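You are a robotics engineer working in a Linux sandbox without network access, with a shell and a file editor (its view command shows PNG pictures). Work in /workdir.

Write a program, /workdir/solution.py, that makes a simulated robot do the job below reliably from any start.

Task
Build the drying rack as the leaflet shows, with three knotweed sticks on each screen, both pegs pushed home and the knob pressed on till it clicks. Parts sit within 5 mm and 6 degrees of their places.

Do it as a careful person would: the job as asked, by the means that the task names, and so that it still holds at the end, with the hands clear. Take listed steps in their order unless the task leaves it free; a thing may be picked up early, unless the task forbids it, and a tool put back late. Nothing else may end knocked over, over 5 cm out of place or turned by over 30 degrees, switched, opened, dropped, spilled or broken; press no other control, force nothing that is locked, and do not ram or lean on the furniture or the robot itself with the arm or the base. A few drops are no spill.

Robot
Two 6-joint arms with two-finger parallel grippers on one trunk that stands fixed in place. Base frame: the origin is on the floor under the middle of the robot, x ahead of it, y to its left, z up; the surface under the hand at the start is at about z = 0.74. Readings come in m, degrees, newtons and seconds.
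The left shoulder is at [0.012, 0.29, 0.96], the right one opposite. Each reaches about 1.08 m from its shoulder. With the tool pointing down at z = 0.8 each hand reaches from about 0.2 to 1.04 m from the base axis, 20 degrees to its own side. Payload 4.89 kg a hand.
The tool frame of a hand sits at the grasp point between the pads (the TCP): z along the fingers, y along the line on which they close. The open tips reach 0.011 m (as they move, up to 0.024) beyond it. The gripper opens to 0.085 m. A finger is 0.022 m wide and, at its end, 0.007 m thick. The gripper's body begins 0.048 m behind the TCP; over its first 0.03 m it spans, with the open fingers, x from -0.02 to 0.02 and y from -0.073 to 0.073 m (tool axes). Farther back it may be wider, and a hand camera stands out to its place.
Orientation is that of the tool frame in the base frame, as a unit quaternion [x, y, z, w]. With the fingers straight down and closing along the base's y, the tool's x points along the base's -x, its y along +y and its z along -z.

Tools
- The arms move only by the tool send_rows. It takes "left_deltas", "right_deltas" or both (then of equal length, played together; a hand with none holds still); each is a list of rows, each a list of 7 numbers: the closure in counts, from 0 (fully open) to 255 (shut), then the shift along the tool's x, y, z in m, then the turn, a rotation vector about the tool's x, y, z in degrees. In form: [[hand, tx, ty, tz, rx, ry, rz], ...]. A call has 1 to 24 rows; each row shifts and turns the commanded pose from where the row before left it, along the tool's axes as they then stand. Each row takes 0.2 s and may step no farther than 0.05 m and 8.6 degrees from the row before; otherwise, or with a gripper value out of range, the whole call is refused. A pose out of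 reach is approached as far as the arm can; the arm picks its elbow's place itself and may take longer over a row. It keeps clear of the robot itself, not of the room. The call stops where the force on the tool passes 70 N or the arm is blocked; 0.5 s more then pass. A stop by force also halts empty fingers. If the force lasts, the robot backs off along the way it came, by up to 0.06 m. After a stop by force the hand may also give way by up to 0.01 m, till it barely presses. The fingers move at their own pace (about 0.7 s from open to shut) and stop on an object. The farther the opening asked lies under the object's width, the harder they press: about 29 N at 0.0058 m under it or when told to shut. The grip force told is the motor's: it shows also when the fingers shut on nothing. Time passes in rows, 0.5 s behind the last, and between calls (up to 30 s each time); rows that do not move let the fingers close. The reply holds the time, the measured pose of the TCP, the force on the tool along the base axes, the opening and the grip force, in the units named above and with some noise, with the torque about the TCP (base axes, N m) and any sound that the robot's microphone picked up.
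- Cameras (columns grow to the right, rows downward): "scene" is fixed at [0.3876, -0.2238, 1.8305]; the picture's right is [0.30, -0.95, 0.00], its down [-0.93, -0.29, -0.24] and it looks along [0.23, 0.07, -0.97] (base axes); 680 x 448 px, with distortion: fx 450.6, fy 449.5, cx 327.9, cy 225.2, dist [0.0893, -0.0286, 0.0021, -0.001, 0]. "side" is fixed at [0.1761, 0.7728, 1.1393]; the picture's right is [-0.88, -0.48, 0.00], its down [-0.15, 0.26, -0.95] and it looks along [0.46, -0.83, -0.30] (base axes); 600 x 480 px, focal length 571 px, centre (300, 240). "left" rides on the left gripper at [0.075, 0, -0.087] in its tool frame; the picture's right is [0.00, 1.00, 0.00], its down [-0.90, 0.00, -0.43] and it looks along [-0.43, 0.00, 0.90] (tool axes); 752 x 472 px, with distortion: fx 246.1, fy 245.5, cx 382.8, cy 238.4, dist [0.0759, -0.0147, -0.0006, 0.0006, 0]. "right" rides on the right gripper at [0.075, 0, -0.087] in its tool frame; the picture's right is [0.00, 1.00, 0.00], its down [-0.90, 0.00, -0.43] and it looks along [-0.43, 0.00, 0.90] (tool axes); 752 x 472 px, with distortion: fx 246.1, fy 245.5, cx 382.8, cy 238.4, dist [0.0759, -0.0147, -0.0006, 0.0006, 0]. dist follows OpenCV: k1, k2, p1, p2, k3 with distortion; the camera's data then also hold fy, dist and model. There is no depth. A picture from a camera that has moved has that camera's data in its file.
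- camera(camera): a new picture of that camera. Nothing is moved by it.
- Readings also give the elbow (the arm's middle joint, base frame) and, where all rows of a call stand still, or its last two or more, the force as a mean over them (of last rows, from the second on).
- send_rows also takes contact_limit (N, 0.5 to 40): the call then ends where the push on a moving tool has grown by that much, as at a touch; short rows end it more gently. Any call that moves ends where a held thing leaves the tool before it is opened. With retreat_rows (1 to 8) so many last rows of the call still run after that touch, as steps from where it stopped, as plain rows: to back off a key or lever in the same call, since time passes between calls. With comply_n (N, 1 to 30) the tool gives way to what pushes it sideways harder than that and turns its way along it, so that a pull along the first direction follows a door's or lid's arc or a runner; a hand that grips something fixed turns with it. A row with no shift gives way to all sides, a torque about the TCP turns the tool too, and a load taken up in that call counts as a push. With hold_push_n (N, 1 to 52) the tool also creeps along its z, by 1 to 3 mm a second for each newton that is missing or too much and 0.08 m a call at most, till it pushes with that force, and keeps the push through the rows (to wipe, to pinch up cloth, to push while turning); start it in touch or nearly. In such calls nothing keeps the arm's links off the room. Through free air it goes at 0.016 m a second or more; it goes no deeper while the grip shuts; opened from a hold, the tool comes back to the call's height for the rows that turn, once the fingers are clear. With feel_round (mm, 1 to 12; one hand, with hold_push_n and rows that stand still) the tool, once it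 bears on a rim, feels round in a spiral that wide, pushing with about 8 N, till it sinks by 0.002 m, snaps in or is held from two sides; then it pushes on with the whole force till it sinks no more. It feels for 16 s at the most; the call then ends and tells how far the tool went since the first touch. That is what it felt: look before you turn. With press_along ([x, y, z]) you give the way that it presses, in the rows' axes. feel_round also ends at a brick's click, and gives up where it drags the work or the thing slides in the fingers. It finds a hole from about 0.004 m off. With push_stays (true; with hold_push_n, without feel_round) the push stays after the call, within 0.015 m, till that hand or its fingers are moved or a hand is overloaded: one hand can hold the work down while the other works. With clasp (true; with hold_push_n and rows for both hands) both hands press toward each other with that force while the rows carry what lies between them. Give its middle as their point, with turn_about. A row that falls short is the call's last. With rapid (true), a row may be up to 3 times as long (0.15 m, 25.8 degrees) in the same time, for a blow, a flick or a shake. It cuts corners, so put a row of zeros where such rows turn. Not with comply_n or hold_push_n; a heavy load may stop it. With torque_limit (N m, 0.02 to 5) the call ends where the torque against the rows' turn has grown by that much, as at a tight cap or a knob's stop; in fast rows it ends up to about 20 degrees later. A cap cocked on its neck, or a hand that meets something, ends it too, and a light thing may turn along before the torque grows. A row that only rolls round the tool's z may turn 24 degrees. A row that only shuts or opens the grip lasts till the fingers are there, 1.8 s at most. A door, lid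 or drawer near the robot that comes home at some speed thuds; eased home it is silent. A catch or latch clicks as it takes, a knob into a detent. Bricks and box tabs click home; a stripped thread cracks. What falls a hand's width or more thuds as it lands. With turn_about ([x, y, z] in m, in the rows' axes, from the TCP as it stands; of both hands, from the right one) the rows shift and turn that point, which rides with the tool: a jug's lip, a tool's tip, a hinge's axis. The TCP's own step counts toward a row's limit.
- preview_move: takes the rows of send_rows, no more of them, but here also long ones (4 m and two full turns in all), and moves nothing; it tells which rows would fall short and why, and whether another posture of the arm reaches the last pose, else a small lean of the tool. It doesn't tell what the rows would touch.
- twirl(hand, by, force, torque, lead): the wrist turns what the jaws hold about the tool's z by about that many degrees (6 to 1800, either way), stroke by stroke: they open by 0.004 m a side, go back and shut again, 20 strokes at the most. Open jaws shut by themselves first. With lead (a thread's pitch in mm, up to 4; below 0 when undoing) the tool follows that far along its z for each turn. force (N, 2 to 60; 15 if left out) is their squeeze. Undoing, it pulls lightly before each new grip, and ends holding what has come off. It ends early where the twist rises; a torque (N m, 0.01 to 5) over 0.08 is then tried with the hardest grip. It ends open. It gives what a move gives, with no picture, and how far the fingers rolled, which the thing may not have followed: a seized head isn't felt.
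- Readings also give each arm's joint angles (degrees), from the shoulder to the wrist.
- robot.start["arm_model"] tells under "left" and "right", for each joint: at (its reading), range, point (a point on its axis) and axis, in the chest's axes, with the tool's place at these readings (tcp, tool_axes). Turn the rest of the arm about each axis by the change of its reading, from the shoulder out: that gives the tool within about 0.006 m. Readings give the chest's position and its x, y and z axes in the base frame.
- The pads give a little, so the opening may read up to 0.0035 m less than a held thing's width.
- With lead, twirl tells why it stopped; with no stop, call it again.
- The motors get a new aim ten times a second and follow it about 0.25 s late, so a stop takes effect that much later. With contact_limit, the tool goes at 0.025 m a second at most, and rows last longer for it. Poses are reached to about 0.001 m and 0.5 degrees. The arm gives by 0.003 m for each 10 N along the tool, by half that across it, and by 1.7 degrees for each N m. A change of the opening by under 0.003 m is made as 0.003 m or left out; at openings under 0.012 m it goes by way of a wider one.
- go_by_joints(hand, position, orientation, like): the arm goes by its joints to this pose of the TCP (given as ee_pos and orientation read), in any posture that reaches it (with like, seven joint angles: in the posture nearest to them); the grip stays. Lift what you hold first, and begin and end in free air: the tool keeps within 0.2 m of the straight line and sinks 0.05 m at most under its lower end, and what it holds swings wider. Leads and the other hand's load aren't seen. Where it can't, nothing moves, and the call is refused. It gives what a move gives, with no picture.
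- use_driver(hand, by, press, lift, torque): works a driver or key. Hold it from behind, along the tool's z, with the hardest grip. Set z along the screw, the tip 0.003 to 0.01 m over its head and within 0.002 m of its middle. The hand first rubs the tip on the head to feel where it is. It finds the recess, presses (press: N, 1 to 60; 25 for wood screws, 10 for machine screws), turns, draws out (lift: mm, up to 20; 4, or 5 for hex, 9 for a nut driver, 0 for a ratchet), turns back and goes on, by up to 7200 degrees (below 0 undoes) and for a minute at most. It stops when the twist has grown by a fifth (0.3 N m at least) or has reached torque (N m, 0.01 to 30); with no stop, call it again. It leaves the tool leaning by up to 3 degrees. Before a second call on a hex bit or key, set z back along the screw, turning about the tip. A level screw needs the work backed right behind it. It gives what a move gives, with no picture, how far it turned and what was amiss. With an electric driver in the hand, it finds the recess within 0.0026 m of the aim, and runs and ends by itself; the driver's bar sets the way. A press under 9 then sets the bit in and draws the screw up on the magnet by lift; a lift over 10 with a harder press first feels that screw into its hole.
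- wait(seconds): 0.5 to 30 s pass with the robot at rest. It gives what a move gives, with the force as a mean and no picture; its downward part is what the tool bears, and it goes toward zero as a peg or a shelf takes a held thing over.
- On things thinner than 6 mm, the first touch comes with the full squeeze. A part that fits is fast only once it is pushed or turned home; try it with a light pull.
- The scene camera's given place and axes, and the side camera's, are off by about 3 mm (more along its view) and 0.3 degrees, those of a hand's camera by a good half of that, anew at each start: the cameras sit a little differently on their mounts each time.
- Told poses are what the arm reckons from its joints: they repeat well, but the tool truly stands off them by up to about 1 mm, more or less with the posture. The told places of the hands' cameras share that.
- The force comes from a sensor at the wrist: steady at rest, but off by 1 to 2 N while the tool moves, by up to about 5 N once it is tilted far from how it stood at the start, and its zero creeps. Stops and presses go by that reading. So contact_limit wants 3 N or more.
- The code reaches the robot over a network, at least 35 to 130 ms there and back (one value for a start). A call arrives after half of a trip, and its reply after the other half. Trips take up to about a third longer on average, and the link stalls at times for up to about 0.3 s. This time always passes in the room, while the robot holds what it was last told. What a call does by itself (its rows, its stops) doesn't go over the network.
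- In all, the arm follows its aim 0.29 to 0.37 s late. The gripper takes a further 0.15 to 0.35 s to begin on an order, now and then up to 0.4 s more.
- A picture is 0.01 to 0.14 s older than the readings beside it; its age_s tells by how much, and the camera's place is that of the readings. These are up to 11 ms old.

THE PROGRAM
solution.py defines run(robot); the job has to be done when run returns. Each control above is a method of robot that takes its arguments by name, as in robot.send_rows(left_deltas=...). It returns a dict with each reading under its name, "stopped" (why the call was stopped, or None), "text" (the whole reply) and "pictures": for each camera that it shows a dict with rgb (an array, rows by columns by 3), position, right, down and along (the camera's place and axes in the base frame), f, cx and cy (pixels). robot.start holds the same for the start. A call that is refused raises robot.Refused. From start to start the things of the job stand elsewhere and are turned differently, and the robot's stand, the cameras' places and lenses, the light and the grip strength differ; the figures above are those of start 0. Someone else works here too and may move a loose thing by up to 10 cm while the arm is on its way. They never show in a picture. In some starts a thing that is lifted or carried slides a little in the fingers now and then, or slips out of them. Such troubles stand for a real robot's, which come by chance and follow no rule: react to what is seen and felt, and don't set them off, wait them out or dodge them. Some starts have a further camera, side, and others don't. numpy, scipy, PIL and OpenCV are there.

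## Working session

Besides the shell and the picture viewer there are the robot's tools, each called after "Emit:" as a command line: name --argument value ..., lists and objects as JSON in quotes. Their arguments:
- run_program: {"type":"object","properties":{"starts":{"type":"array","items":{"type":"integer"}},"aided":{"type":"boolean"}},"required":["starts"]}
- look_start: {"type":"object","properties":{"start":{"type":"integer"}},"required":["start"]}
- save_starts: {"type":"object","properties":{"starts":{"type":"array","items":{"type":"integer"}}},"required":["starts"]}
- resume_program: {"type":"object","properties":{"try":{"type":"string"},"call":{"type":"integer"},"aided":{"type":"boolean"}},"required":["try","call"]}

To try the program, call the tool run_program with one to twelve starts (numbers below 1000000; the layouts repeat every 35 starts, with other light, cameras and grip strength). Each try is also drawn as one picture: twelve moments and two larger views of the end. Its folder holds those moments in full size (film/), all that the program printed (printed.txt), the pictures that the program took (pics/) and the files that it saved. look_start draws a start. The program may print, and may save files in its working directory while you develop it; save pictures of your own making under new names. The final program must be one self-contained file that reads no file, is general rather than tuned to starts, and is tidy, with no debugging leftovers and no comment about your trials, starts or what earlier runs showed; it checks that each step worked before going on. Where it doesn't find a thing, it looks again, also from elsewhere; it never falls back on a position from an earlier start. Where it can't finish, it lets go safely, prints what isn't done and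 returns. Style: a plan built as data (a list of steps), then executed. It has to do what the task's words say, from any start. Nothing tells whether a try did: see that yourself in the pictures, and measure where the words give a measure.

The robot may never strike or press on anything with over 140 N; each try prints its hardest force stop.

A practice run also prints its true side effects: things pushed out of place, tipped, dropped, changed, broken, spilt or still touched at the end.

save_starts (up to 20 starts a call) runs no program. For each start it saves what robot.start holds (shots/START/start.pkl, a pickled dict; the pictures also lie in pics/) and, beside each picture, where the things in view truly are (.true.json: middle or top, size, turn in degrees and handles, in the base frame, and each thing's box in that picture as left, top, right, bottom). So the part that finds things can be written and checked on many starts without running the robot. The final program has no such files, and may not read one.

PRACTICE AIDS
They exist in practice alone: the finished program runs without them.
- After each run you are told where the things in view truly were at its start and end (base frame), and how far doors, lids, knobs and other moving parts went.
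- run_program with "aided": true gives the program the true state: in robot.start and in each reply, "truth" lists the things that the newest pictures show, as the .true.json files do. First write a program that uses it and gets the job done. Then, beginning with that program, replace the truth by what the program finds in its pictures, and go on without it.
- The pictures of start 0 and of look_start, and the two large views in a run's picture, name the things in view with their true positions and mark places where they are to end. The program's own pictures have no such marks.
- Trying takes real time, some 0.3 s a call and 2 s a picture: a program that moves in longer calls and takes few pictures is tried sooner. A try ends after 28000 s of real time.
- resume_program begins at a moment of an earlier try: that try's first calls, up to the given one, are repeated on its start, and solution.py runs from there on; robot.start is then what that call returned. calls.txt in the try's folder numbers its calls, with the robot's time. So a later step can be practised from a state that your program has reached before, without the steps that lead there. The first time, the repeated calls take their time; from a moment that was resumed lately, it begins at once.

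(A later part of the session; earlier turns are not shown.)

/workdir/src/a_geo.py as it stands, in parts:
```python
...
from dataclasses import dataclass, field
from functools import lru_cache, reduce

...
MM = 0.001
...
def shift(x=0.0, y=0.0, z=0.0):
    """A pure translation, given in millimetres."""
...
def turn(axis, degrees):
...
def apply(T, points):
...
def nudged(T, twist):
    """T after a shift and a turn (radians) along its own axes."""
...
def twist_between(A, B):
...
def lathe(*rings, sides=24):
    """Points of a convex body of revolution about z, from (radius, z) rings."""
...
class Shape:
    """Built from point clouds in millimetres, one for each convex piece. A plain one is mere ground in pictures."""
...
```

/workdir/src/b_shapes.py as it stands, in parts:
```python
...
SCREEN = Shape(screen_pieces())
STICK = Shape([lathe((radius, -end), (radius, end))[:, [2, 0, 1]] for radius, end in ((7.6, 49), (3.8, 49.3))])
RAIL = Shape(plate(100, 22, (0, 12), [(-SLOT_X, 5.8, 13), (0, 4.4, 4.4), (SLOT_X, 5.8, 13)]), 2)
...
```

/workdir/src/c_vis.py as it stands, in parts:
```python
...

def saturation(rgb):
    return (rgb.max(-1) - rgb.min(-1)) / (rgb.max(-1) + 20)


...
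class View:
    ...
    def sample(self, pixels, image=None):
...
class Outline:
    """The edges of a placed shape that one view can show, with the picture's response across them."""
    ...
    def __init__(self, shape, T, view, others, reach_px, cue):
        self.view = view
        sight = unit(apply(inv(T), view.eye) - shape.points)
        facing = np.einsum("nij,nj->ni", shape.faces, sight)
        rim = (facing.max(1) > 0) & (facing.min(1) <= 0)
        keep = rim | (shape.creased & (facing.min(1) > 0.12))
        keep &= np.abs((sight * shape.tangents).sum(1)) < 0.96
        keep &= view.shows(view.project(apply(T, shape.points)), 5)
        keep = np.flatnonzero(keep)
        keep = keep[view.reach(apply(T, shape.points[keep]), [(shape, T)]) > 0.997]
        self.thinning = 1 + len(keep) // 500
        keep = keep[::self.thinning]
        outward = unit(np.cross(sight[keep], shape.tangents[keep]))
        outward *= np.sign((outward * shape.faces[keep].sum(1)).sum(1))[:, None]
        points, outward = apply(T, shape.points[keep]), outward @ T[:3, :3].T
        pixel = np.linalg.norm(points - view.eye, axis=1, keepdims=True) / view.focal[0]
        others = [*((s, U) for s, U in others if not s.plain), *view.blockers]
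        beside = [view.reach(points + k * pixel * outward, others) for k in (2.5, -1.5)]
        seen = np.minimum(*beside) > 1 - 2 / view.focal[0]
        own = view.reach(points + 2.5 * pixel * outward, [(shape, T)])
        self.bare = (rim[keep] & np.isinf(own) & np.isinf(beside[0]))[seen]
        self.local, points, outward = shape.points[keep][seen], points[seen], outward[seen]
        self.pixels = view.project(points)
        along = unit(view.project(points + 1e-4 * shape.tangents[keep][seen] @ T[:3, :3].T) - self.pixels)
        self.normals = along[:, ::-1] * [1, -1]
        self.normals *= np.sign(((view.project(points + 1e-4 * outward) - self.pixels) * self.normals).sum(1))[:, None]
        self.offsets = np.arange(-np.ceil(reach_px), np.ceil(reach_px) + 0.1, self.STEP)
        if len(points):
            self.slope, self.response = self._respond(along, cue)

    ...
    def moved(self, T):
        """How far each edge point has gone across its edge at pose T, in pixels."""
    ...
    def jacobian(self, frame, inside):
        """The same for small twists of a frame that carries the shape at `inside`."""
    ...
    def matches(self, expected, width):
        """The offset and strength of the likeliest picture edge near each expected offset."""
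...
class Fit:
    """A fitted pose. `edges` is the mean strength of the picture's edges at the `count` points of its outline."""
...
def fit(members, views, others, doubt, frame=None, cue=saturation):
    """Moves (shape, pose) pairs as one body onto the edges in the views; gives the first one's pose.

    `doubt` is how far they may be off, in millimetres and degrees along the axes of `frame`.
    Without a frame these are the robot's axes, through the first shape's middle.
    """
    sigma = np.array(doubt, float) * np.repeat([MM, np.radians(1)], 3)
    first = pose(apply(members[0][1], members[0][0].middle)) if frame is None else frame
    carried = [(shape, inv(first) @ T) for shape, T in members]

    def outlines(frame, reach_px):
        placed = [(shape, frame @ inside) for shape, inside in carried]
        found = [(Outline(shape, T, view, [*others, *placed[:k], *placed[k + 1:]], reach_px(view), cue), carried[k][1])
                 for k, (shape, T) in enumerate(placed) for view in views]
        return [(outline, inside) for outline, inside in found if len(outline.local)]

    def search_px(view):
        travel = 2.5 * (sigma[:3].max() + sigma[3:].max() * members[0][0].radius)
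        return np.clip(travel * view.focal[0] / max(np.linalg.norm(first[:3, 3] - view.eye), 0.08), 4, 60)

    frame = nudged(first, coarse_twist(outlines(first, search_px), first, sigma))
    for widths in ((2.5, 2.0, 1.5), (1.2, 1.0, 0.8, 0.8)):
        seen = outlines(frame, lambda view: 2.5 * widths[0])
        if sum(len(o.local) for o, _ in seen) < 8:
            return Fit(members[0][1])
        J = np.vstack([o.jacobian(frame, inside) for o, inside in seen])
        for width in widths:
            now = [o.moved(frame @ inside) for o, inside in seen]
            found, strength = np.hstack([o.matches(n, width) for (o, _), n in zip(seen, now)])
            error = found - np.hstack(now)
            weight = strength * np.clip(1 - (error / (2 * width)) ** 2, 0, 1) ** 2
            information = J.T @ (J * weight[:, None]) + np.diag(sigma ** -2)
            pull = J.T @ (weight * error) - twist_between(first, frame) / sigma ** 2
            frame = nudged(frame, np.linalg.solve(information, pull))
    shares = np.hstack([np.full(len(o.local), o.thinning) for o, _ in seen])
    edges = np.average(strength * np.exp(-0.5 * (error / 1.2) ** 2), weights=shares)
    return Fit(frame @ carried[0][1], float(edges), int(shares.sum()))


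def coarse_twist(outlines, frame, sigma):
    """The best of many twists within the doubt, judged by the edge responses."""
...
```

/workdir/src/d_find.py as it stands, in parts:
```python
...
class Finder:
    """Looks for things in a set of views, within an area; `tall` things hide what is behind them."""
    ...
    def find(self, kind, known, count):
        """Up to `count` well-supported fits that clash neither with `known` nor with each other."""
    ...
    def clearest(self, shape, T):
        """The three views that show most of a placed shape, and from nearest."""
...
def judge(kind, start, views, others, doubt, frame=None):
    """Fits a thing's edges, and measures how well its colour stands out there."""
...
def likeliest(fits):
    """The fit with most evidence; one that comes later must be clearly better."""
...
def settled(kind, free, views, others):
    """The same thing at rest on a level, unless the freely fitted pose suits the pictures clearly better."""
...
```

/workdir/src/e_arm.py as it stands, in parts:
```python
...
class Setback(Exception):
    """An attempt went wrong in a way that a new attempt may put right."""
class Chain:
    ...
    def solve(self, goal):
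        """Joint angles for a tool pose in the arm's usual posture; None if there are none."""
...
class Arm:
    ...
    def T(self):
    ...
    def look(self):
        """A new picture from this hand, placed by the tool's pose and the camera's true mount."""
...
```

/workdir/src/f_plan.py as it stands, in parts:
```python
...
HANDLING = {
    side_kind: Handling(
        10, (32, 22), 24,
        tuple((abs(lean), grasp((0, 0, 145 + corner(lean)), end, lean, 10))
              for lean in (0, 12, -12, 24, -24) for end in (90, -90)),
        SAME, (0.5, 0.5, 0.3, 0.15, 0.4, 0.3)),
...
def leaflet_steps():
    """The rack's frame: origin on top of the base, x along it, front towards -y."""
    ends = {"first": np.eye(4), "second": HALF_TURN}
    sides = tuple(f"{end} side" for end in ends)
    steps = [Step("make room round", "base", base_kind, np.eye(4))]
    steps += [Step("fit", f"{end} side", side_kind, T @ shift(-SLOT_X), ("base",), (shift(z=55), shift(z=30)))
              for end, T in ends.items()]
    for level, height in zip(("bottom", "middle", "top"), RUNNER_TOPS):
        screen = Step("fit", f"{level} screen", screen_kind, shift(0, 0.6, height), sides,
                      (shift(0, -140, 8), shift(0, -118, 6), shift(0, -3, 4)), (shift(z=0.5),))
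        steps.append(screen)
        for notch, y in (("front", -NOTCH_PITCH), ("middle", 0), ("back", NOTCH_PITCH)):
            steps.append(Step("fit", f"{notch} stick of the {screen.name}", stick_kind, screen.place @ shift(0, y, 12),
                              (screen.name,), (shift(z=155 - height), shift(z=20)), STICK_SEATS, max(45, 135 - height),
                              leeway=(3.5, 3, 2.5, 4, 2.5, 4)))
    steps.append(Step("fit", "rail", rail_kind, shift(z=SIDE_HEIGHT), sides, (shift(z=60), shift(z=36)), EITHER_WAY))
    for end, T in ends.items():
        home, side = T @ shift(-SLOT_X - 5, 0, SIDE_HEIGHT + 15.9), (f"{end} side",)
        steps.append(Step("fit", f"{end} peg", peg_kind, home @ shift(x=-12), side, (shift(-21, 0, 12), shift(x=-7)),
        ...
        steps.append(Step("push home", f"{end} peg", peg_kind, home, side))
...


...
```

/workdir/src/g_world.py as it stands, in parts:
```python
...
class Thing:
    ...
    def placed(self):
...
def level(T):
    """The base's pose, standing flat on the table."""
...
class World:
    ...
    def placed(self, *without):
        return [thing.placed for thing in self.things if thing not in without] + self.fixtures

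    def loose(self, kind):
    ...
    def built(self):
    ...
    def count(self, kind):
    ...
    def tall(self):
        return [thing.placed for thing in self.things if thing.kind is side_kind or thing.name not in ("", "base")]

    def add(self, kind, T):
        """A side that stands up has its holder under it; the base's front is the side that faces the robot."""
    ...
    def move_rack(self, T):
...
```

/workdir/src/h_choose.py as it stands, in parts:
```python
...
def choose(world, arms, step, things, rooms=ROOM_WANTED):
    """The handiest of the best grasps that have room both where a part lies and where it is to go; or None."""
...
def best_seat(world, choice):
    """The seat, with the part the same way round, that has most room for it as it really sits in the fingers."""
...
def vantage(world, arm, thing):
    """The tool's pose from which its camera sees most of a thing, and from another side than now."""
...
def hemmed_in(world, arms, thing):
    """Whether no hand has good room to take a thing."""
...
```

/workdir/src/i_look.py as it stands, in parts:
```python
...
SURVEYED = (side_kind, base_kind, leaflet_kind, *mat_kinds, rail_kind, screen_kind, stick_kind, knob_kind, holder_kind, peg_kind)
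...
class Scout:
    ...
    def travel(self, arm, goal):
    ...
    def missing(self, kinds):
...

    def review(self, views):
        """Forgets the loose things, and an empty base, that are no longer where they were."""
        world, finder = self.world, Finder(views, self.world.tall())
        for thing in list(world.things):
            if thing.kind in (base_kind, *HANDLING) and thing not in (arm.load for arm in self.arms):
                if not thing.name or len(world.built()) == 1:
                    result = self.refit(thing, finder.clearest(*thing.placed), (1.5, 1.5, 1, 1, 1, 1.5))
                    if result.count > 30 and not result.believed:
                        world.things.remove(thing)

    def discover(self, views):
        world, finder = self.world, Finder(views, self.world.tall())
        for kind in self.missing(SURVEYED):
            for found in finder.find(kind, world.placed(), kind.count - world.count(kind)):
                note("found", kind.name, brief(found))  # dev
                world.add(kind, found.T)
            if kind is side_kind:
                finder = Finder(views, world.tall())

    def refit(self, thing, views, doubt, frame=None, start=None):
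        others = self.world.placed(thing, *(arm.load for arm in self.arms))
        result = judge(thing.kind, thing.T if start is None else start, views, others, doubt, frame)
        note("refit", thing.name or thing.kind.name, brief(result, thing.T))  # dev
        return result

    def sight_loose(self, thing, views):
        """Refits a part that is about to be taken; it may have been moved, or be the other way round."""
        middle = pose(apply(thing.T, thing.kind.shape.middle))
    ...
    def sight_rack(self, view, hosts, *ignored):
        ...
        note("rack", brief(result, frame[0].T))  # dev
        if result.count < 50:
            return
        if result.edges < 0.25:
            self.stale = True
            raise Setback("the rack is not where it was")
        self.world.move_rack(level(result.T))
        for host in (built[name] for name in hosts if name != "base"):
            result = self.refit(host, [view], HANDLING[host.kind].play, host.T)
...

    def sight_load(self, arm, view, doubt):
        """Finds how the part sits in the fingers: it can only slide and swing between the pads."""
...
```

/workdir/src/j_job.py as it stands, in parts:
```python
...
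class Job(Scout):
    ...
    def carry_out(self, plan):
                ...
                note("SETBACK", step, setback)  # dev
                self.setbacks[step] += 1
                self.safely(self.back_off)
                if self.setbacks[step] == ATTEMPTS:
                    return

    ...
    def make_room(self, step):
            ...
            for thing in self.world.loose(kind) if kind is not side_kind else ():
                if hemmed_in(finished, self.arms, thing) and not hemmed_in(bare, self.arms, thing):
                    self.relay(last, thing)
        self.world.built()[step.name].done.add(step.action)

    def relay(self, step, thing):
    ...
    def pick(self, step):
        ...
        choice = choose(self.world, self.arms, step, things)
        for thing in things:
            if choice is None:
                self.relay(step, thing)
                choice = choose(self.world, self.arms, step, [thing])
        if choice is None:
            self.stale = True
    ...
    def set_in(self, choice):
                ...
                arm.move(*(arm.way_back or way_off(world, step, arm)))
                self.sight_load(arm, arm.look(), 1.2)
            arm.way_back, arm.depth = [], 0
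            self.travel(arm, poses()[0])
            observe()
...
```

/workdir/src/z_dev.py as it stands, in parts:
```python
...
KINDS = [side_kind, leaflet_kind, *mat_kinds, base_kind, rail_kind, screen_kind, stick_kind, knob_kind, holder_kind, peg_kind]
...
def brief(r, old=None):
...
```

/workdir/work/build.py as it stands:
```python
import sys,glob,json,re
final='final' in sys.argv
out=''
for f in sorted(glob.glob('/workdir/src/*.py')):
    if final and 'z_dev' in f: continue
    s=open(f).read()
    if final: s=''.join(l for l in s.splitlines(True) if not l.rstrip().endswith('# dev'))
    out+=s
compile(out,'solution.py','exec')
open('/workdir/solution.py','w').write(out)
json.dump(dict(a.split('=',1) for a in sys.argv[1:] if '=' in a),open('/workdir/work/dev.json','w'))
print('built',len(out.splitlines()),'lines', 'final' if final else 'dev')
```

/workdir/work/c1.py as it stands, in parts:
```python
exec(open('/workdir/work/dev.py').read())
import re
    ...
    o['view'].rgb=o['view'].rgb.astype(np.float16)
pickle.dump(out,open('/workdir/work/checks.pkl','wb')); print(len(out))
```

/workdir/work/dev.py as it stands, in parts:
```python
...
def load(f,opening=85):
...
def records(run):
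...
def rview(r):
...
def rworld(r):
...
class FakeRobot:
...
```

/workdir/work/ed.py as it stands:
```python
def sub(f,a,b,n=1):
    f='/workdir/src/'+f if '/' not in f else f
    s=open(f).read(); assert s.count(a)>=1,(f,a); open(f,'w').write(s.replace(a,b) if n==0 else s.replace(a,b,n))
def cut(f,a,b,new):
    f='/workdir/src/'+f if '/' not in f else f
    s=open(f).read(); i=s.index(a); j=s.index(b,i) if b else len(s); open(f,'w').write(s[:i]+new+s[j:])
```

```bash
cd /workdir; cat > work/c2.py <<'E'
exec(open('/workdir/work/dev.py').read())
D=pickle.load(open('/workdir/work/checks.pkl','rb'))
U=np.repeat([MM,np.radians(1)],3)
for o in D:
    v=o['view']; v.rgb=v.rgb.astype(np.float32); T=o['target']
    flat=judge(stick_kind,T,[v],o['others'],(2,1,.4,.1,.3,1),T)
    up=max((judge(stick_kind,T@shift(s*4.5,0,3.3)@turn(Y,-s*5.2),[v],o['others'],(1.5,1,.4,.1,.3,1),T) for s in (1,-1)),key=lambda f:f.edges)
    a,b=(judge(stick_kind,T,[v],o['others'],sh*np.array((3.5, 3, 2.5, 4, 2.5, 4)),T) for sh in (.4,1.2))
    e=lambda f:(twist_between(T,f.T)/U)[[0,1,2,4]].round(1).tolist()
    w=likeliest([a,b]); bad=not (np.abs(twist_between(T,w.T)/U)<(3.5, 3, 2.5, 4, 2.5, 4)).all()
    if bad or up.edges>flat.edges-0.02 or abs(e(flat)[0])>2.5:
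        print(o['run'][-3:],o['call'],o['name'].replace(' stick of the','').replace(' screen',''),'flat %.2f n%d'%(flat.edges,flat.count),e(flat)[:2],'up %.2f n%d'%(up.edges,up.count),e(up)[0],'| now',bad,'%.2f n%d'%(w.edges,w.count),e(w))
E
python work/c2.py
```

```text
107 83 front bottom flat 0.49 n64 [0.2, 0.2] up 0.50 n66 0.9 | now False 0.49 n64 [0.3, 0.2, 0.2, -0.0]
107 99 middle bottom flat 0.49 n63 [0.3, 1.0] up 0.50 n64 0.8 | now False 0.49 n65 [0.4, 1.0, 0.4, -0.1]
107 114 back bottom flat 0.45 n66 [-0.0, 0.7] up 0.46 n68 0.5 | now False 0.45 n66 [0.1, 0.8, 0.2, 0.0]
107 146 front middle flat 0.46 n66 [1.3, -0.1] up 0.48 n67 1.5 | now True 0.49 n66 [3.4, 0.7, 2.5, 0.0]
107 162 middle middle flat 0.45 n64 [0.4, 0.6] up 0.46 n66 0.7 | now True 0.48 n62 [2.7, 0.4, 2.9, 0.1]
107 177 back middle flat 0.45 n74 [0.3, 0.3] up 0.48 n74 0.6 | now True 0.49 n72 [3.5, 0.4, 4.7, -0.6]
107 209 front top flat 0.44 n109 [0.1, -0.5] up 0.44 n122 2.8 | now True 0.48 n122 [2.6, 1.4, 7.5, -1.5]
107 225 middle top flat 0.46 n74 [0.7, -0.2] up 0.49 n76 1.0 | now True 0.52 n72 [4.7, -0.5, 5.0, -1.1]
107 240 back top flat 0.45 n122 [-1.3, 0.1] up 0.40 n122 3.2 | now True 0.47 n124 [0.6, -0.0, 3.9, -3.0]
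125 83 front bottom flat 0.53 n66 [0.2, 0.1] up 0.54 n67 1.0 | now False 0.53 n66 [0.2, 0.1, 0.2, -0.1]
125 99 middle bottom flat 0.51 n62 [0.5, 0.5] up 0.50 n63 0.9 | now False 0.51 n62 [0.5, 0.5, 0.2, -0.1]
125 115 back bottom flat 0.52 n64 [-0.9, 0.2] up 0.51 n66 -0.1 | now False 0.52 n64 [-0.5, 0.3, 0.5, 0.2]
125 148 front middle flat 0.50 n67 [-0.9, 0.0] up 0.50 n68 -0.1 | now False 0.51 n68 [-0.5, 0.2, 0.4, 0.3]
125 164 middle middle flat 0.52 n60 [0.5, 0.0] up 0.53 n62 0.7 | now True 0.54 n60 [2.9, 0.0, 3.1, -0.1]
125 180 back middle flat 0.51 n74 [0.0, 0.8] up 0.52 n76 0.3 | now False 0.51 n74 [0.3, 0.9, 0.5, -0.0]
125 239 front top flat 0.47 n114 [-0.1, 0.6] up 0.46 n115 2.6 | now True 0.51 n120 [1.9, 2.2, 6.4, -0.8]
125 254 middle top flat 0.49 n74 [1.0, 0.1] up 0.52 n74 1.3 | now True 0.54 n72 [4.2, 0.0, 4.3, -1.1]
125 270 back top flat 0.49 n118 [-0.3, 0.6] up 0.44 n118 -2.5 | now True 0.51 n123 [1.6, 0.7, 4.2, -3.0]
133 118 front bottom flat 0.53 n66 [0.0, 0.1] up 0.54 n66 0.7 | now False 0.53 n66 [0.2, 0.1, 0.3, -0.0]
133 133 middle bottom flat 0.50 n64 [-0.7, -0.0] up 0.50 n65 0.1 | now False 0.50 n66 [-0.4, -0.1, 0.4, 0.1]
133 149 back bottom flat 0.51 n64 [0.4, -0.1] up 0.51 n66 0.9 | now False 0.51 n64 [0.5, -0.1, 0.2, -0.0]
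133 184 front middle flat 0.53 n68 [1.4, 0.6] up 0.54 n72 1.6 | now True 0.54 n72 [3.8, 1.5, 3.6, -0.4]
133 202 middle middle flat 0.53 n66 [0.3, 0.3] up 0.54 n68 0.6 | now False 0.53 n66 [0.4, 0.3, 0.4, -0.1]
133 217 back middle flat 0.51 n74 [1.1, 0.6] up 0.53 n76 1.3 | now False 0.51 n74 [1.0, 0.6, 0.1, -0.2]
133 286 front top flat 0.50 n113 [-0.1, -0.2] up 0.47 n121 2.5 | now True 0.52 n122 [1.8, 1.6, 6.4, -0.5]
133 303 middle top flat 0.37 n110 [-2.8, 0.3] up 0.44 n118 -3.2 | now True 0.49 n118 [-1.5, -0.4, 7.7, 1.1]
133 321 back top flat 0.49 n98 [-1.3, -0.4] up 0.48 n122 -3.6 | now False 0.49 n104 [-1.6, -0.4, 0.2, 0.8]
106 113 front bottom flat 0.44 n68 [2.0, 0.4] up 0.46 n68 2.5 | now False 0.44 n68 [1.6, 0.4, -0.3, -0.3]
106 132 middle bottom flat 0.43 n64 [0.3, 0.1] up 0.42 n64 3.1 | now False 0.44 n64 [0.3, -0.1, 0.2, -0.1]
106 150 back bottom flat 0.47 n66 [0.8, -0.2] up 0.48 n66 1.6 | now False 0.47 n66 [0.7, -0.3, 0.1, -0.1]
106 191 front middle flat 0.47 n69 [1.6, -0.7] up 0.49 n70 1.9 | now True 0.49 n70 [3.7, 0.0, 3.3, -0.8]
106 211 middle middle flat 0.42 n66 [0.3, 1.0] up 0.43 n68 0.9 | now True 0.44 n64 [2.9, 0.8, 3.2, 0.2]
106 233 back middle flat 0.46 n74 [0.5, 0.8] up 0.49 n76 1.1 | now True 0.50 n74 [3.1, 0.7, 4.3, -1.3]
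106 276 front top flat 0.45 n99 [1.1, 0.3] up 0.45 n104 3.8 | now False 0.45 n104 [1.3, 0.4, 0.3, -0.7]
106 295 middle top flat 0.39 n74 [1.2, -0.2] up 0.42 n74 1.6 | now True 0.43 n74 [1.5, -0.6, 5.6, 0.2]
106 314 back top flat 0.42 n110 [0.3, -0.1] up 0.42 n116 2.8 | now False 0.43 n108 [0.5, -0.1, 0.5, -0.8]
109 104 front bottom flat 0.54 n68 [1.6, -0.5] up 0.55 n70 1.9 | now False 0.54 n68 [1.3, -0.6, -0.1, -0.3]
109 124 middle bottom flat 0.49 n65 [0.2, 0.5] up 0.48 n66 -0.6 | now False 0.49 n67 [-0.6, 0.2, 1.6, 0.0]
109 143 back bottom flat 0.52 n69 [-1.4, -0.1] up 0.53 n70 -1.8 | now False 0.52 n70 [-1.2, -0.1, -0.0, 0.2]
109 185 front middle flat 0.40 n67 [-0.4, -0.8] up 0.42 n69 -1.4 | now True 0.43 n71 [0.8, 0.7, 5.6, -0.3]
109 205 middle middle flat 0.45 n68 [-0.2, -0.2] up 0.46 n70 -1.4 | now False 0.46 n68 [-0.2, -0.2, 0.2, 0.1]
109 225 back middle flat 0.40 n74 [-1.5, 0.1] up 0.43 n76 -1.9 | now True 0.44 n72 [-3.9, -0.2, 3.5, 0.5]
109 290 middle top flat 0.46 n76 [0.7, -0.0] up 0.48 n76 1.0 | now True 0.48 n76 [1.2, -0.4, 5.6, -0.3]
109 310 back top flat 0.49 n76 [-0.4, -0.2] up 0.49 n80 -4.0 | now True 0.52 n80 [-2.1, -0.2, 5.1, 0.3]
111 103 front bottom flat 0.52 n68 [1.3, 0.6] up 0.53 n70 1.7 | now False 0.52 n68 [1.1, 0.6, -0.0, -0.2]
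111 123 middle bottom flat 0.46 n66 [0.3, 0.4] up 0.46 n67 -1.6 | now True 0.49 n67 [-1.7, 1.1, 3.5, -0.1]
111 141 back bottom flat 0.49 n66 [-0.5, 0.5] up 0.50 n68 -1.0 | now True 0.51 n66 [-2.2, 0.5, 2.9, 0.0]
111 186 front middle flat 0.45 n69 [-0.9, -0.6] up 0.47 n72 -1.5 | now True 0.48 n72 [-3.5, 0.4, 4.0, 0.7]
111 210 middle middle flat 0.49 n64 [0.4, 0.7] up 0.50 n64 0.7 | now False 0.49 n64 [0.5, 0.8, 0.4, -0.1]
111 228 back middle flat 0.47 n74 [0.2, 0.7] up 0.49 n76 0.5 | now True 0.51 n74 [3.5, 0.9, 5.0, -0.7]
111 266 front top flat 0.47 n98 [0.8, 0.0] up 0.47 n121 3.4 | now True 0.49 n122 [3.0, 2.0, 7.5, -0.6]
111 285 middle top flat 0.46 n76 [2.6, -0.1] up 0.51 n76 2.6 | now False 0.46 n76 [2.0, -0.1, 0.0, -0.7]
111 304 back top flat 0.48 n101 [1.2, -0.0] up 0.46 n122 3.6 | now True 0.51 n124 [3.4, 0.1, 4.8, -3.5]
118 102 front bottom flat 0.50 n66 [0.5, 0.3] up 0.51 n68 1.0 | now False 0.50 n66 [0.5, 0.4, 0.2, -0.1]
118 121 middle bottom flat 0.48 n66 [2.0, 0.7] up 0.50 n68 2.5 | now True 0.50 n68 [3.7, 0.1, 2.7, -0.2]
118 139 back bottom flat 0.48 n64 [1.3, -0.2] up 0.50 n66 1.9 | now True 0.50 n64 [3.2, -0.4, 2.8, -0.0]
118 178 front middle flat 0.46 n66 [0.8, -0.8] up 0.49 n66 1.2 | now True 0.50 n67 [3.7, 0.3, 3.7, -0.3]
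118 201 middle middle flat 0.51 n64 [0.6, 0.5] up 0.53 n64 0.9 | now False 0.51 n64 [0.7, 0.5, 0.3, -0.1]
118 220 back middle flat 0.48 n74 [0.4, 0.0] up 0.50 n76 0.8 | now True 0.51 n72 [3.9, -0.3, 5.1, -0.9]
118 263 front top flat 0.46 n107 [0.5, -0.6] up 0.47 n110 3.0 | now True 0.50 n121 [2.4, 0.9, 6.6, -0.8]
118 283 middle top flat 0.48 n74 [1.1, 0.3] up 0.51 n76 1.4 | now True 0.51 n76 [0.7, 0.3, 5.5, -1.0]
118 302 back top flat 0.45 n101 [1.1, -0.3] up 0.45 n119 3.5 | now False 0.46 n108 [1.3, -0.4, 0.4, -0.6]
121 105 front bottom flat 0.50 n60 [2.1, 0.6] up 0.50 n62 2.4 | now False 0.50 n60 [1.6, 0.6, -0.3, -0.4]
121 128 middle bottom flat 0.47 n66 [-0.7, 0.6] up 0.46 n69 -1.3 | now False 0.46 n68 [-0.7, 0.5, 0.2, 0.1]
121 147 back bottom flat 0.46 n74 [0.5, -0.5] up 0.48 n74 1.5 | now False 0.46 n74 [0.5, -0.6, 0.2, -0.1]
121 191 front middle flat 0.45 n76 [2.3, 0.7] up 0.48 n76 2.5 | now False 0.45 n76 [1.8, 0.7, -0.3, -0.4]
121 210 middle middle flat 0.41 n64 [1.4, -0.1] up 0.44 n66 2.0 | now True 0.44 n64 [3.7, -0.6, 3.2, -0.5]
121 245 back middle flat 0.42 n74 [0.6, 0.7] up 0.45 n74 1.5 | now True 0.46 n72 [3.4, 0.3, 4.5, -1.1]
121 291 front top flat 0.38 n108 [0.5, -0.3] up 0.38 n121 3.0 | now True 0.41 n124 [2.3, 0.8, 6.2, -0.5]
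121 310 middle top flat 0.40 n74 [0.4, 0.6] up 0.42 n76 1.4 | now True 0.45 n72 [4.5, 0.3, 4.7, -0.4]
121 341 back top flat 0.37 n116 [-0.1, -0.1] up 0.38 n122 2.5 | now True 0.41 n124 [2.3, -0.6, 5.3, -3.5]
122 152 front bottom flat 0.52 n70 [-1.9, -0.1] up 0.53 n72 -2.2 | now False 0.52 n70 [-1.6, -0.1, -0.1, 0.3]
122 171 middle bottom flat 0.44 n65 [-0.3, 1.0] up 0.45 n67 -1.0 | now False 0.45 n68 [-0.5, 0.9, 0.3, -0.0]
122 193 back bottom flat 0.49 n66 [0.9, 0.1] up 0.50 n66 1.3 | now False 0.49 n66 [0.8, 0.1, 0.1, -0.1]
122 237 front middle flat 0.51 n66 [0.5, -0.5] up 0.52 n67 0.9 | now True 0.53 n66 [3.2, 0.3, 3.6, -0.2]
122 256 middle middle flat 0.48 n64 [0.4, -0.1] up 0.50 n66 0.7 | now True 0.51 n64 [2.8, -0.3, 3.3, -0.1]
122 275 back middle flat 0.49 n74 [0.0, 0.7] up 0.51 n76 0.4 | now False 0.50 n74 [0.3, 0.8, 0.6, -0.0]
122 319 front top flat 0.47 n96 [1.2, -0.4] up 0.47 n122 3.4 | now True 0.50 n122 [3.2, 0.6, 4.2, -3.5]
122 344 middle top flat 0.49 n64 [1.8, 0.2] up 0.52 n66 2.0 | now True 0.53 n62 [5.0, 0.2, 3.7, -1.3]
122 363 back top flat 0.43 n106 [0.7, -0.5] up 0.45 n122 3.1 | now True 0.49 n124 [3.0, -0.9, 4.9, -3.9]
130 110 front bottom flat 0.49 n68 [0.1, -0.2] up 0.50 n68 0.8 | now False 0.49 n68 [0.2, -0.2, 0.3, -0.0]
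130 132 middle bottom flat 0.54 n64 [0.6, -0.1] up 0.54 n65 -0.1 | now False 0.54 n66 [0.3, -0.0, 0.5, -0.1]
130 150 back bottom flat 0.47 n68 [0.3, 0.6] up 0.48 n68 -0.9 | now False 0.48 n68 [0.0, 0.6, 0.5, -0.1]
130 191 front middle flat 0.50 n67 [2.4, -0.1] up 0.52 n67 2.5 | now True 0.52 n67 [4.2, 0.6, 2.5, -0.5]
130 213 middle middle flat 0.46 n62 [0.0, 0.7] up 0.47 n64 -0.3 | now True 0.49 n61 [-2.9, 0.7, 3.5, -0.5]
130 231 back middle flat 0.49 n74 [-1.9, -0.3] up 0.51 n76 -2.1 | now False 0.49 n74 [-1.5, -0.3, 0.1, 0.3]
130 402 front top flat 0.48 n113 [-0.0, 0.0] up 0.47 n121 2.4 | now True 0.51 n118 [1.5, 0.8, 3.1, -2.7]
130 422 middle top flat 0.47 n74 [0.8, 0.2] up 0.49 n76 1.2 | now False 0.48 n74 [0.9, 0.2, 0.6, -0.3]
130 444 back top flat 0.48 n100 [0.3, 0.2] up 0.47 n98 -3.4 | now True 0.52 n98 [-3.0, 0.3, 5.1, 3.2]
154 104 front bottom flat 0.52 n68 [0.5, 0.7] up 0.53 n68 1.1 | now False 0.52 n68 [0.5, 0.8, 0.2, -0.1]
154 124 middle bottom flat 0.47 n64 [-0.4, 1.1] up 0.46 n64 -1.0 | now False 0.48 n65 [-1.3, 0.9, 1.8, 0.3]
154 143 back bottom flat 0.50 n64 [1.0, 0.5] up 0.51 n64 1.4 | now False 0.50 n64 [0.9, 0.5, 0.0, -0.1]
154 188 front middle flat 0.51 n74 [-0.4, 0.9] up 0.53 n74 -0.9 | now False 0.51 n74 [-0.5, 0.9, 0.4, 0.1]
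154 207 middle middle flat 0.48 n62 [-0.1, 0.5] up 0.49 n64 -1.0 | now True 0.50 n62 [-2.3, 0.5, 2.9, 0.2]
154 225 back middle flat 0.48 n68 [-2.5, 1.1] up 0.50 n70 -2.6 | now False 0.48 n68 [-2.0, 1.2, -0.1, 0.5]
154 265 front top flat 0.43 n95 [1.8, -0.4] up 0.43 n99 4.9 | now False 0.49 n107 [0.6, -0.4, 0.6, -0.9]
154 286 middle top flat 0.45 n72 [1.0, 0.6] up 0.49 n74 1.2 | now True 0.48 n74 [1.2, 0.7, 5.6, -0.8]
```

```bash
cd /workdir; cat > work/s2.py <<'E'
exec(open('/workdir/work/dev.py').read())
data=[]
for run in ['026_start106','026_start109','026_start121','026_start122','026_start118','026_start154']:
    A=records(run); prev=None
    for c in sorted(A):
        r=A[c]; k=0 if r['arm']=='left' else 1; a=r['arms'][k]
        if a['load'] is not None and KINDS[r['things'][a['load']][0]] is stick_kind and prev is None:
            v=rview(r); data.append((run,c,v,r['T']@a['in_hand'],r['T'],r['opening']))
        prev=a['load']
D=pickle.load(open('/workdir/work/checks.pkl','rb'))[::2]
for o in D: o['view'].rgb=o['view'].rgb.astype(np.float32)
def model(R,L,ri=3.8): return Shape([lathe((radius, -end), (radius, end))[:, [2, 0, 1]] for radius, end in ((R, L), (ri, L+.3))])
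S=model(7.8,49)
def width(v,T,others,frame):
    T=fit([(S,T)],[v],others,(1.5,1,.2,.1,.2,.5),frame).T
    o=Outline(S,T,v,others,4,saturation); off,st=o.matches(np.zeros(len(o.local)),1.5)
    side=(np.abs(o.local[:,0])<0.046)&(st>0.3)&(np.abs(off)<2)
    px=np.linalg.norm(apply(T,o.local)-v.eye,axis=1)/v.focal[0]*1000
    inner=v.sample((o.pixels-2.5*o.normals)[None])[0].mean(1); outer=v.sample((o.pixels+2.5*o.normals)[None])[0].mean(1)
    return np.c_[off,px,np.log(inner/outer)][side]
old=Outline._respond
for g in (1,2.2):
    def resp(self,along,cue):
        s,r=old(self,along,cue)
        padded = np.arange(-4, len(self.offsets) + 4) * self.STEP + self.offsets[0]
        line = self.pixels[:, None] + padded[None, :, None] * self.normals[:, None]
        colour = np.mean([self.view.sample(line + k * along[:, None]) for k in (-1.2, 0, 1.2)], axis=0)**g
        return np.linalg.norm(colour[:, 6:-2] - colour[:, 2:-6], axis=2), r
    Outline._respond=resp
    for name,W in (('hand',[width(v,T,[],T) for run,c,v,T,tool,op in data]),('rack',[width(o['view'],o['target'],o['others'],o['target']) for o in D])):
        W=np.vstack(W); print(g,name,'px',W[:,1].mean().round(2),end=' ')
        for lo,hi in ((-9,-.5),(-.5,-.2),(-.2,.2),(.2,.6),(.6,9)):
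            k=(W[:,2]>lo)&(W[:,2]<hi); print(f'[{lo},{hi}] n{k.sum()} {W[k,0].mean() if k.any() else 0:.2f}',end=' ')
        print()
E
python work/s2.py
```

```text
1 hand px 0.58 [-9,-0.5] n519 -0.25 [-0.5,-0.2] n373 -0.28 [-0.2,0.2] n409 -0.37 [0.2,0.6] n165 -0.05 [0.6,9] n219 0.03 
1 rack px 0.88 [-9,-0.5] n0 0.00 [-0.5,-0.2] n26 0.13 [-0.2,0.2] n186 0.12 [0.2,0.6] n566 0.29 [0.6,9] n1909 0.53 
2.2 hand px 0.58 [-9,-0.5] n517 -0.14 [-0.5,-0.2] n365 -0.14 [-0.2,0.2] n421 -0.24 [0.2,0.6] n172 -0.03 [0.6,9] n219 -0.07 
2.2 rack px 0.87 [-9,-0.5] n0 0.00 [-0.5,-0.2] n24 0.43 [-0.2,0.2] n188 -0.02 [0.2,0.6] n554 0.15 [0.6,9] n1883 0.25 
```

```bash
cd /workdir; cat > work/e1.py <<'E'
exec(open('/workdir/work/ed.py').read())
sub('b_shapes.py','((7.6, 49), (3.8, 49.3))','((7.8, 49), (3.8, 49.3))')
sub('c_vis.py','''        self.bare = (rim[keep] & np.isinf(own) & np.isinf(beside[0]))[seen]
''','''        self.rim = rim[keep][seen]
        self.bare = self.rim & (np.isinf(own) & np.isinf(beside[0]))[seen]
''')
cut('c_vis.py','    frame = nudged(first, coarse_twist(','    shares = np.hstack','''    frame, swell = nudged(first, coarse_twist(outlines(first, search_px), first, sigma)), 0.0
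    prior = np.append(sigma, SWELL_PX) ** -2
    for widths in ((2.5, 2.0, 1.5), (1.2, 1.0, 0.8, 0.8)):
        seen = outlines(frame, lambda view: 2.5 * widths[0])
        if sum(len(o.local) for o, _ in seen) < 8:
            return Fit(members[0][1])
        J = np.vstack([np.c_[o.jacobian(frame, inside), o.rim] for o, inside in seen])
        for width in widths:
            now = [o.moved(frame @ inside) + swell * o.rim for o, inside in seen]
            found, strength = np.hstack([o.matches(n, width) for (o, _), n in zip(seen, now)])
            error = found - np.hstack(now)
            weight = strength * np.clip(1 - (error / (2 * width)) ** 2, 0, 1) ** 2
            pull = J.T @ (weight * error) - prior * np.append(twist_between(first, frame), swell)
            step = np.linalg.solve(J.T @ (J * weight[:, None]) + np.diag(prior), pull)
            frame, swell = nudged(frame, step[:6]), swell + step[6]
''')
sub('c_vis.py','''    Without a frame these are the robot's axes, through the first shape's middle.
''','''    Without a frame these are the robot's axes, through the first shape's middle.
    Blur makes bright things look thicker and dark ones thinner, so that swell is fitted as well.
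''')
sub('c_vis.py','''def saturation(rgb):''','''SWELL_PX = 0.4


def saturation(rgb):''')
E
python work/e1.py; cat > work/c2.py <<'E'
exec(open('/workdir/work/dev.py').read())
D=pickle.load(open('/workdir/work/checks.pkl','rb'))
U=np.repeat([MM,np.radians(1)],3); E=[]
for o in D:
    v=o['view']; v.rgb=v.rgb.astype(np.float32); T=o['target']
    a,b=(judge(stick_kind,T,[v],o['others'],sh*np.array((3.5, 3, 2.5, 4, 2.5, 4)),T) for sh in (.4,1.2))
    e=lambda f:(twist_between(T,f.T)/U)[[0,1,2,4]].round(1).tolist()
    w=likeliest([a,b]); bad=not (np.abs(twist_between(T,w.T)/U)<(3.5, 3, 2.5, 4, 2.5, 4)).all(); E.append(e(a)+e(b))
    if bad or o['call']==303:
        print(o['run'][-3:],o['call'],o['name'].replace(' stick of the','').replace(' screen',''),'%.2f n%d'%(a.edges,a.count),e(a),'| %.2f n%d'%(b.edges,b.count),e(b))
print(np.mean(E,0),np.std(E,0))
E
python work/c2.py | tail -22; sed -i 's/^for R,L in .*/for R,L in [(7.8,49),(7.8,48.7)]:/' work/s1.py; python work/s1.py
```

```text
133 303 middle top 0.48 n106 [-2.6, -0.4, 0.7, 0.0] | 0.52 n118 [-2.9, -0.4, 3.8, 3.1]
[ 0.409  0.118 -0.23  -0.24   0.678  0.181  0.774 -0.228] [0.968 0.511 0.218 0.386 1.481 0.528 0.908 0.921]
55
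7.8 49 [ 0.571  0.591 -0.564 -1.077  0.313] [0.07 0.07 0.62 1.19 1.62]
7.8 48.7 [ 0.574  0.59  -0.228 -0.821  0.543] [0.07 0.06 0.62 1.23 1.65]
```

```bash
cd /workdir; cat > work/e1.py <<'E'
exec(open('/workdir/work/ed.py').read())
sub('b_shapes.py','((7.8, 49), (3.8, 49.3))','((7.8, 48.8), (3.8, 49.1))')
sub('g_world.py','''        return [thing.placed for thing in self.things if thing.kind is side_kind or thing.name not in ("", "base")]''',
'''        return [thing.placed for thing in self.things
                if thing.kind in (side_kind, leaflet_kind) or thing.name not in ("", "base")]''')
cut('i_look.py','    def review(self, views):','    def refit(','''    def review(self, views):
        """Refits the loose things and an empty base, and forgets those that are no longer there."""
        world, finder = self.world, Finder(views, self.world.tall())
        for thing in list(world.things):
            if thing.kind in (base_kind, *HANDLING) and thing not in (arm.load for arm in self.arms):
                if not thing.name or len(world.built()) == 1:
                    best = finder.clearest(*thing.placed)
                    result = self.refit(thing, best, (1.5, 1.5, 1, 1, 1, 1.5))
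                    if result.believed:
                        thing.T = settled(thing.kind, result, best, world.placed(thing)).T
                    elif result.count > 30:
                        world.things.remove(thing)

    def discover(self, views):
        world = self.world
        for kind in self.missing(SURVEYED):
            for found in Finder(views, world.tall()).find(kind, world.placed(), kind.count - world.count(kind)):
                note("found", kind.name, brief(found))  # dev
                world.add(kind, found.T)

    def inspect(self, thing):
        """Takes a close look at a loose part."""
        arm = min(self.arms, key=lambda arm: np.linalg.norm(arm.chain.points[0] - thing.T[:3, 3]))
        self.travel(arm, vantage(self.world, arm, thing))
        self.sight_loose(thing, [arm.look()])

''')
sub('i_look.py','''        if result.count < 50:
            return
        if result.edges < 0.25:
            self.stale = True
            raise Setback("the rack is not where it was")
        self.world.move_rack(level(result.T))
''','''        if result.count > 50 and result.edges > 0.25:
            self.world.move_rack(level(result.T))
        elif result.count > 100:
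            self.stale = True
            raise Setback("the rack is not where it was")
''')
sub('j_job.py','''                if hemmed_in(finished, self.arms, thing) and not hemmed_in(bare, self.arms, thing):
                    self.relay(last, thing)
''','''                if hemmed_in(finished, self.arms, thing):
                    self.inspect(thing)
                    if hemmed_in(finished, self.arms, thing) and not hemmed_in(bare, self.arms, thing):
                        self.relay(last, thing)
''')
sub('j_job.py','''        for thing in things:
            if choice is None:
                self.relay(step, thing)
                choice = choose(self.world, self.arms, step, [thing])
''','''        for thing, remedy in itertools.product(things, (self.inspect, partial(self.relay, step))):
            if choice is None:
                remedy(thing)
                choice = choose(self.world, self.arms, step, [thing])
''')
sub('a_geo.py','import lru_cache, reduce','import lru_cache, partial, reduce')
sub('j_job.py','''                self.sight_load(arm, arm.look(), 1.2)
''','''                self.sight_load(arm, arm.look(), 1.2)
                choice.seat = best_seat(world, choice)
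''')
sub('j_job.py','''                self.setbacks[step] += 1
''','''                self.setbacks[step] += 1
                self.stale |= self.setbacks[step] % 3 == 0
''')
E
python work/e1.py; cat > work/f9.py <<'E'
exec(open('/workdir/work/dev.py').read())
note=lambda *a:None
import re
for run in sys.argv[1:]:
    A=records(run); first=int(re.search(r'\[(\d+)\] found',open(f'/workdir/runs/{run}/log.txt').read()).group(1))
    st=pickle.load(open(f'/workdir/runs/{run}/state_0.pkl','rb')); job=Job(FakeRobot(st['start']))
    later=A[min(c for c in A if c>first)]
    V=[]
    for c in sorted(A):
        if c<=first: A[c]['arms']=later['arms']; V.append(rview(A[c]))
    t=time.process_time(); job.discover(V); old=rworld(later)
    s=''
    for th in job.world.things:
        c=[o for o in old.things if o.kind is th.kind]
        d=min([np.linalg.norm(apply(o.T,o.kind.shape.middle)-apply(th.T,th.kind.shape.middle))*1000 for o in c],default=999)
        if d>1.5: s+=f' {th.kind.name} {(th.T[:3,3]*1000).round(1)} d{d:.1f};'
    print(run,'cpu %.0f'%(time.process_time()-t),'missing',[k.name for k in job.missing(SURVEYED)],s)
E
(python work/f9.py 026_start106 026_start109 026_start111 026_start118 & python work/f9.py 026_start121 026_start122 026_start130 026_start154; wait)
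```

```text
026_start121 cpu 43 missing []  mat [ 709.7 -337.3  745.2] d2.4; stick [ 895.9 -292.1  752.4] d5.8;
026_start122 cpu 37 missing ['knob holder'] 
026_start130 cpu 42 missing [] 
026_start154 cpu 38 missing ['knob holder']  mat [ 691.9 -297.1  745. ] d1.7; stick [717.  -84.7 747.7] d5.1; stick [ 910.1 -327.7  747.8] d2.5;
026_start106 cpu 42 missing [] 
026_start109 cpu 42 missing []  mat [ 660.1 -285.7  745. ] d1.5; stick [ 782.4 -204.3  756.9] d2.5;
026_start111 cpu 47 missing []  peg [911.9 183.6 743.8] d4.4;
026_start118 cpu 39 missing ['knob holder'] 
```

```bash
cd /workdir; python work/build.py
```

```text
built 1948 lines dev
```

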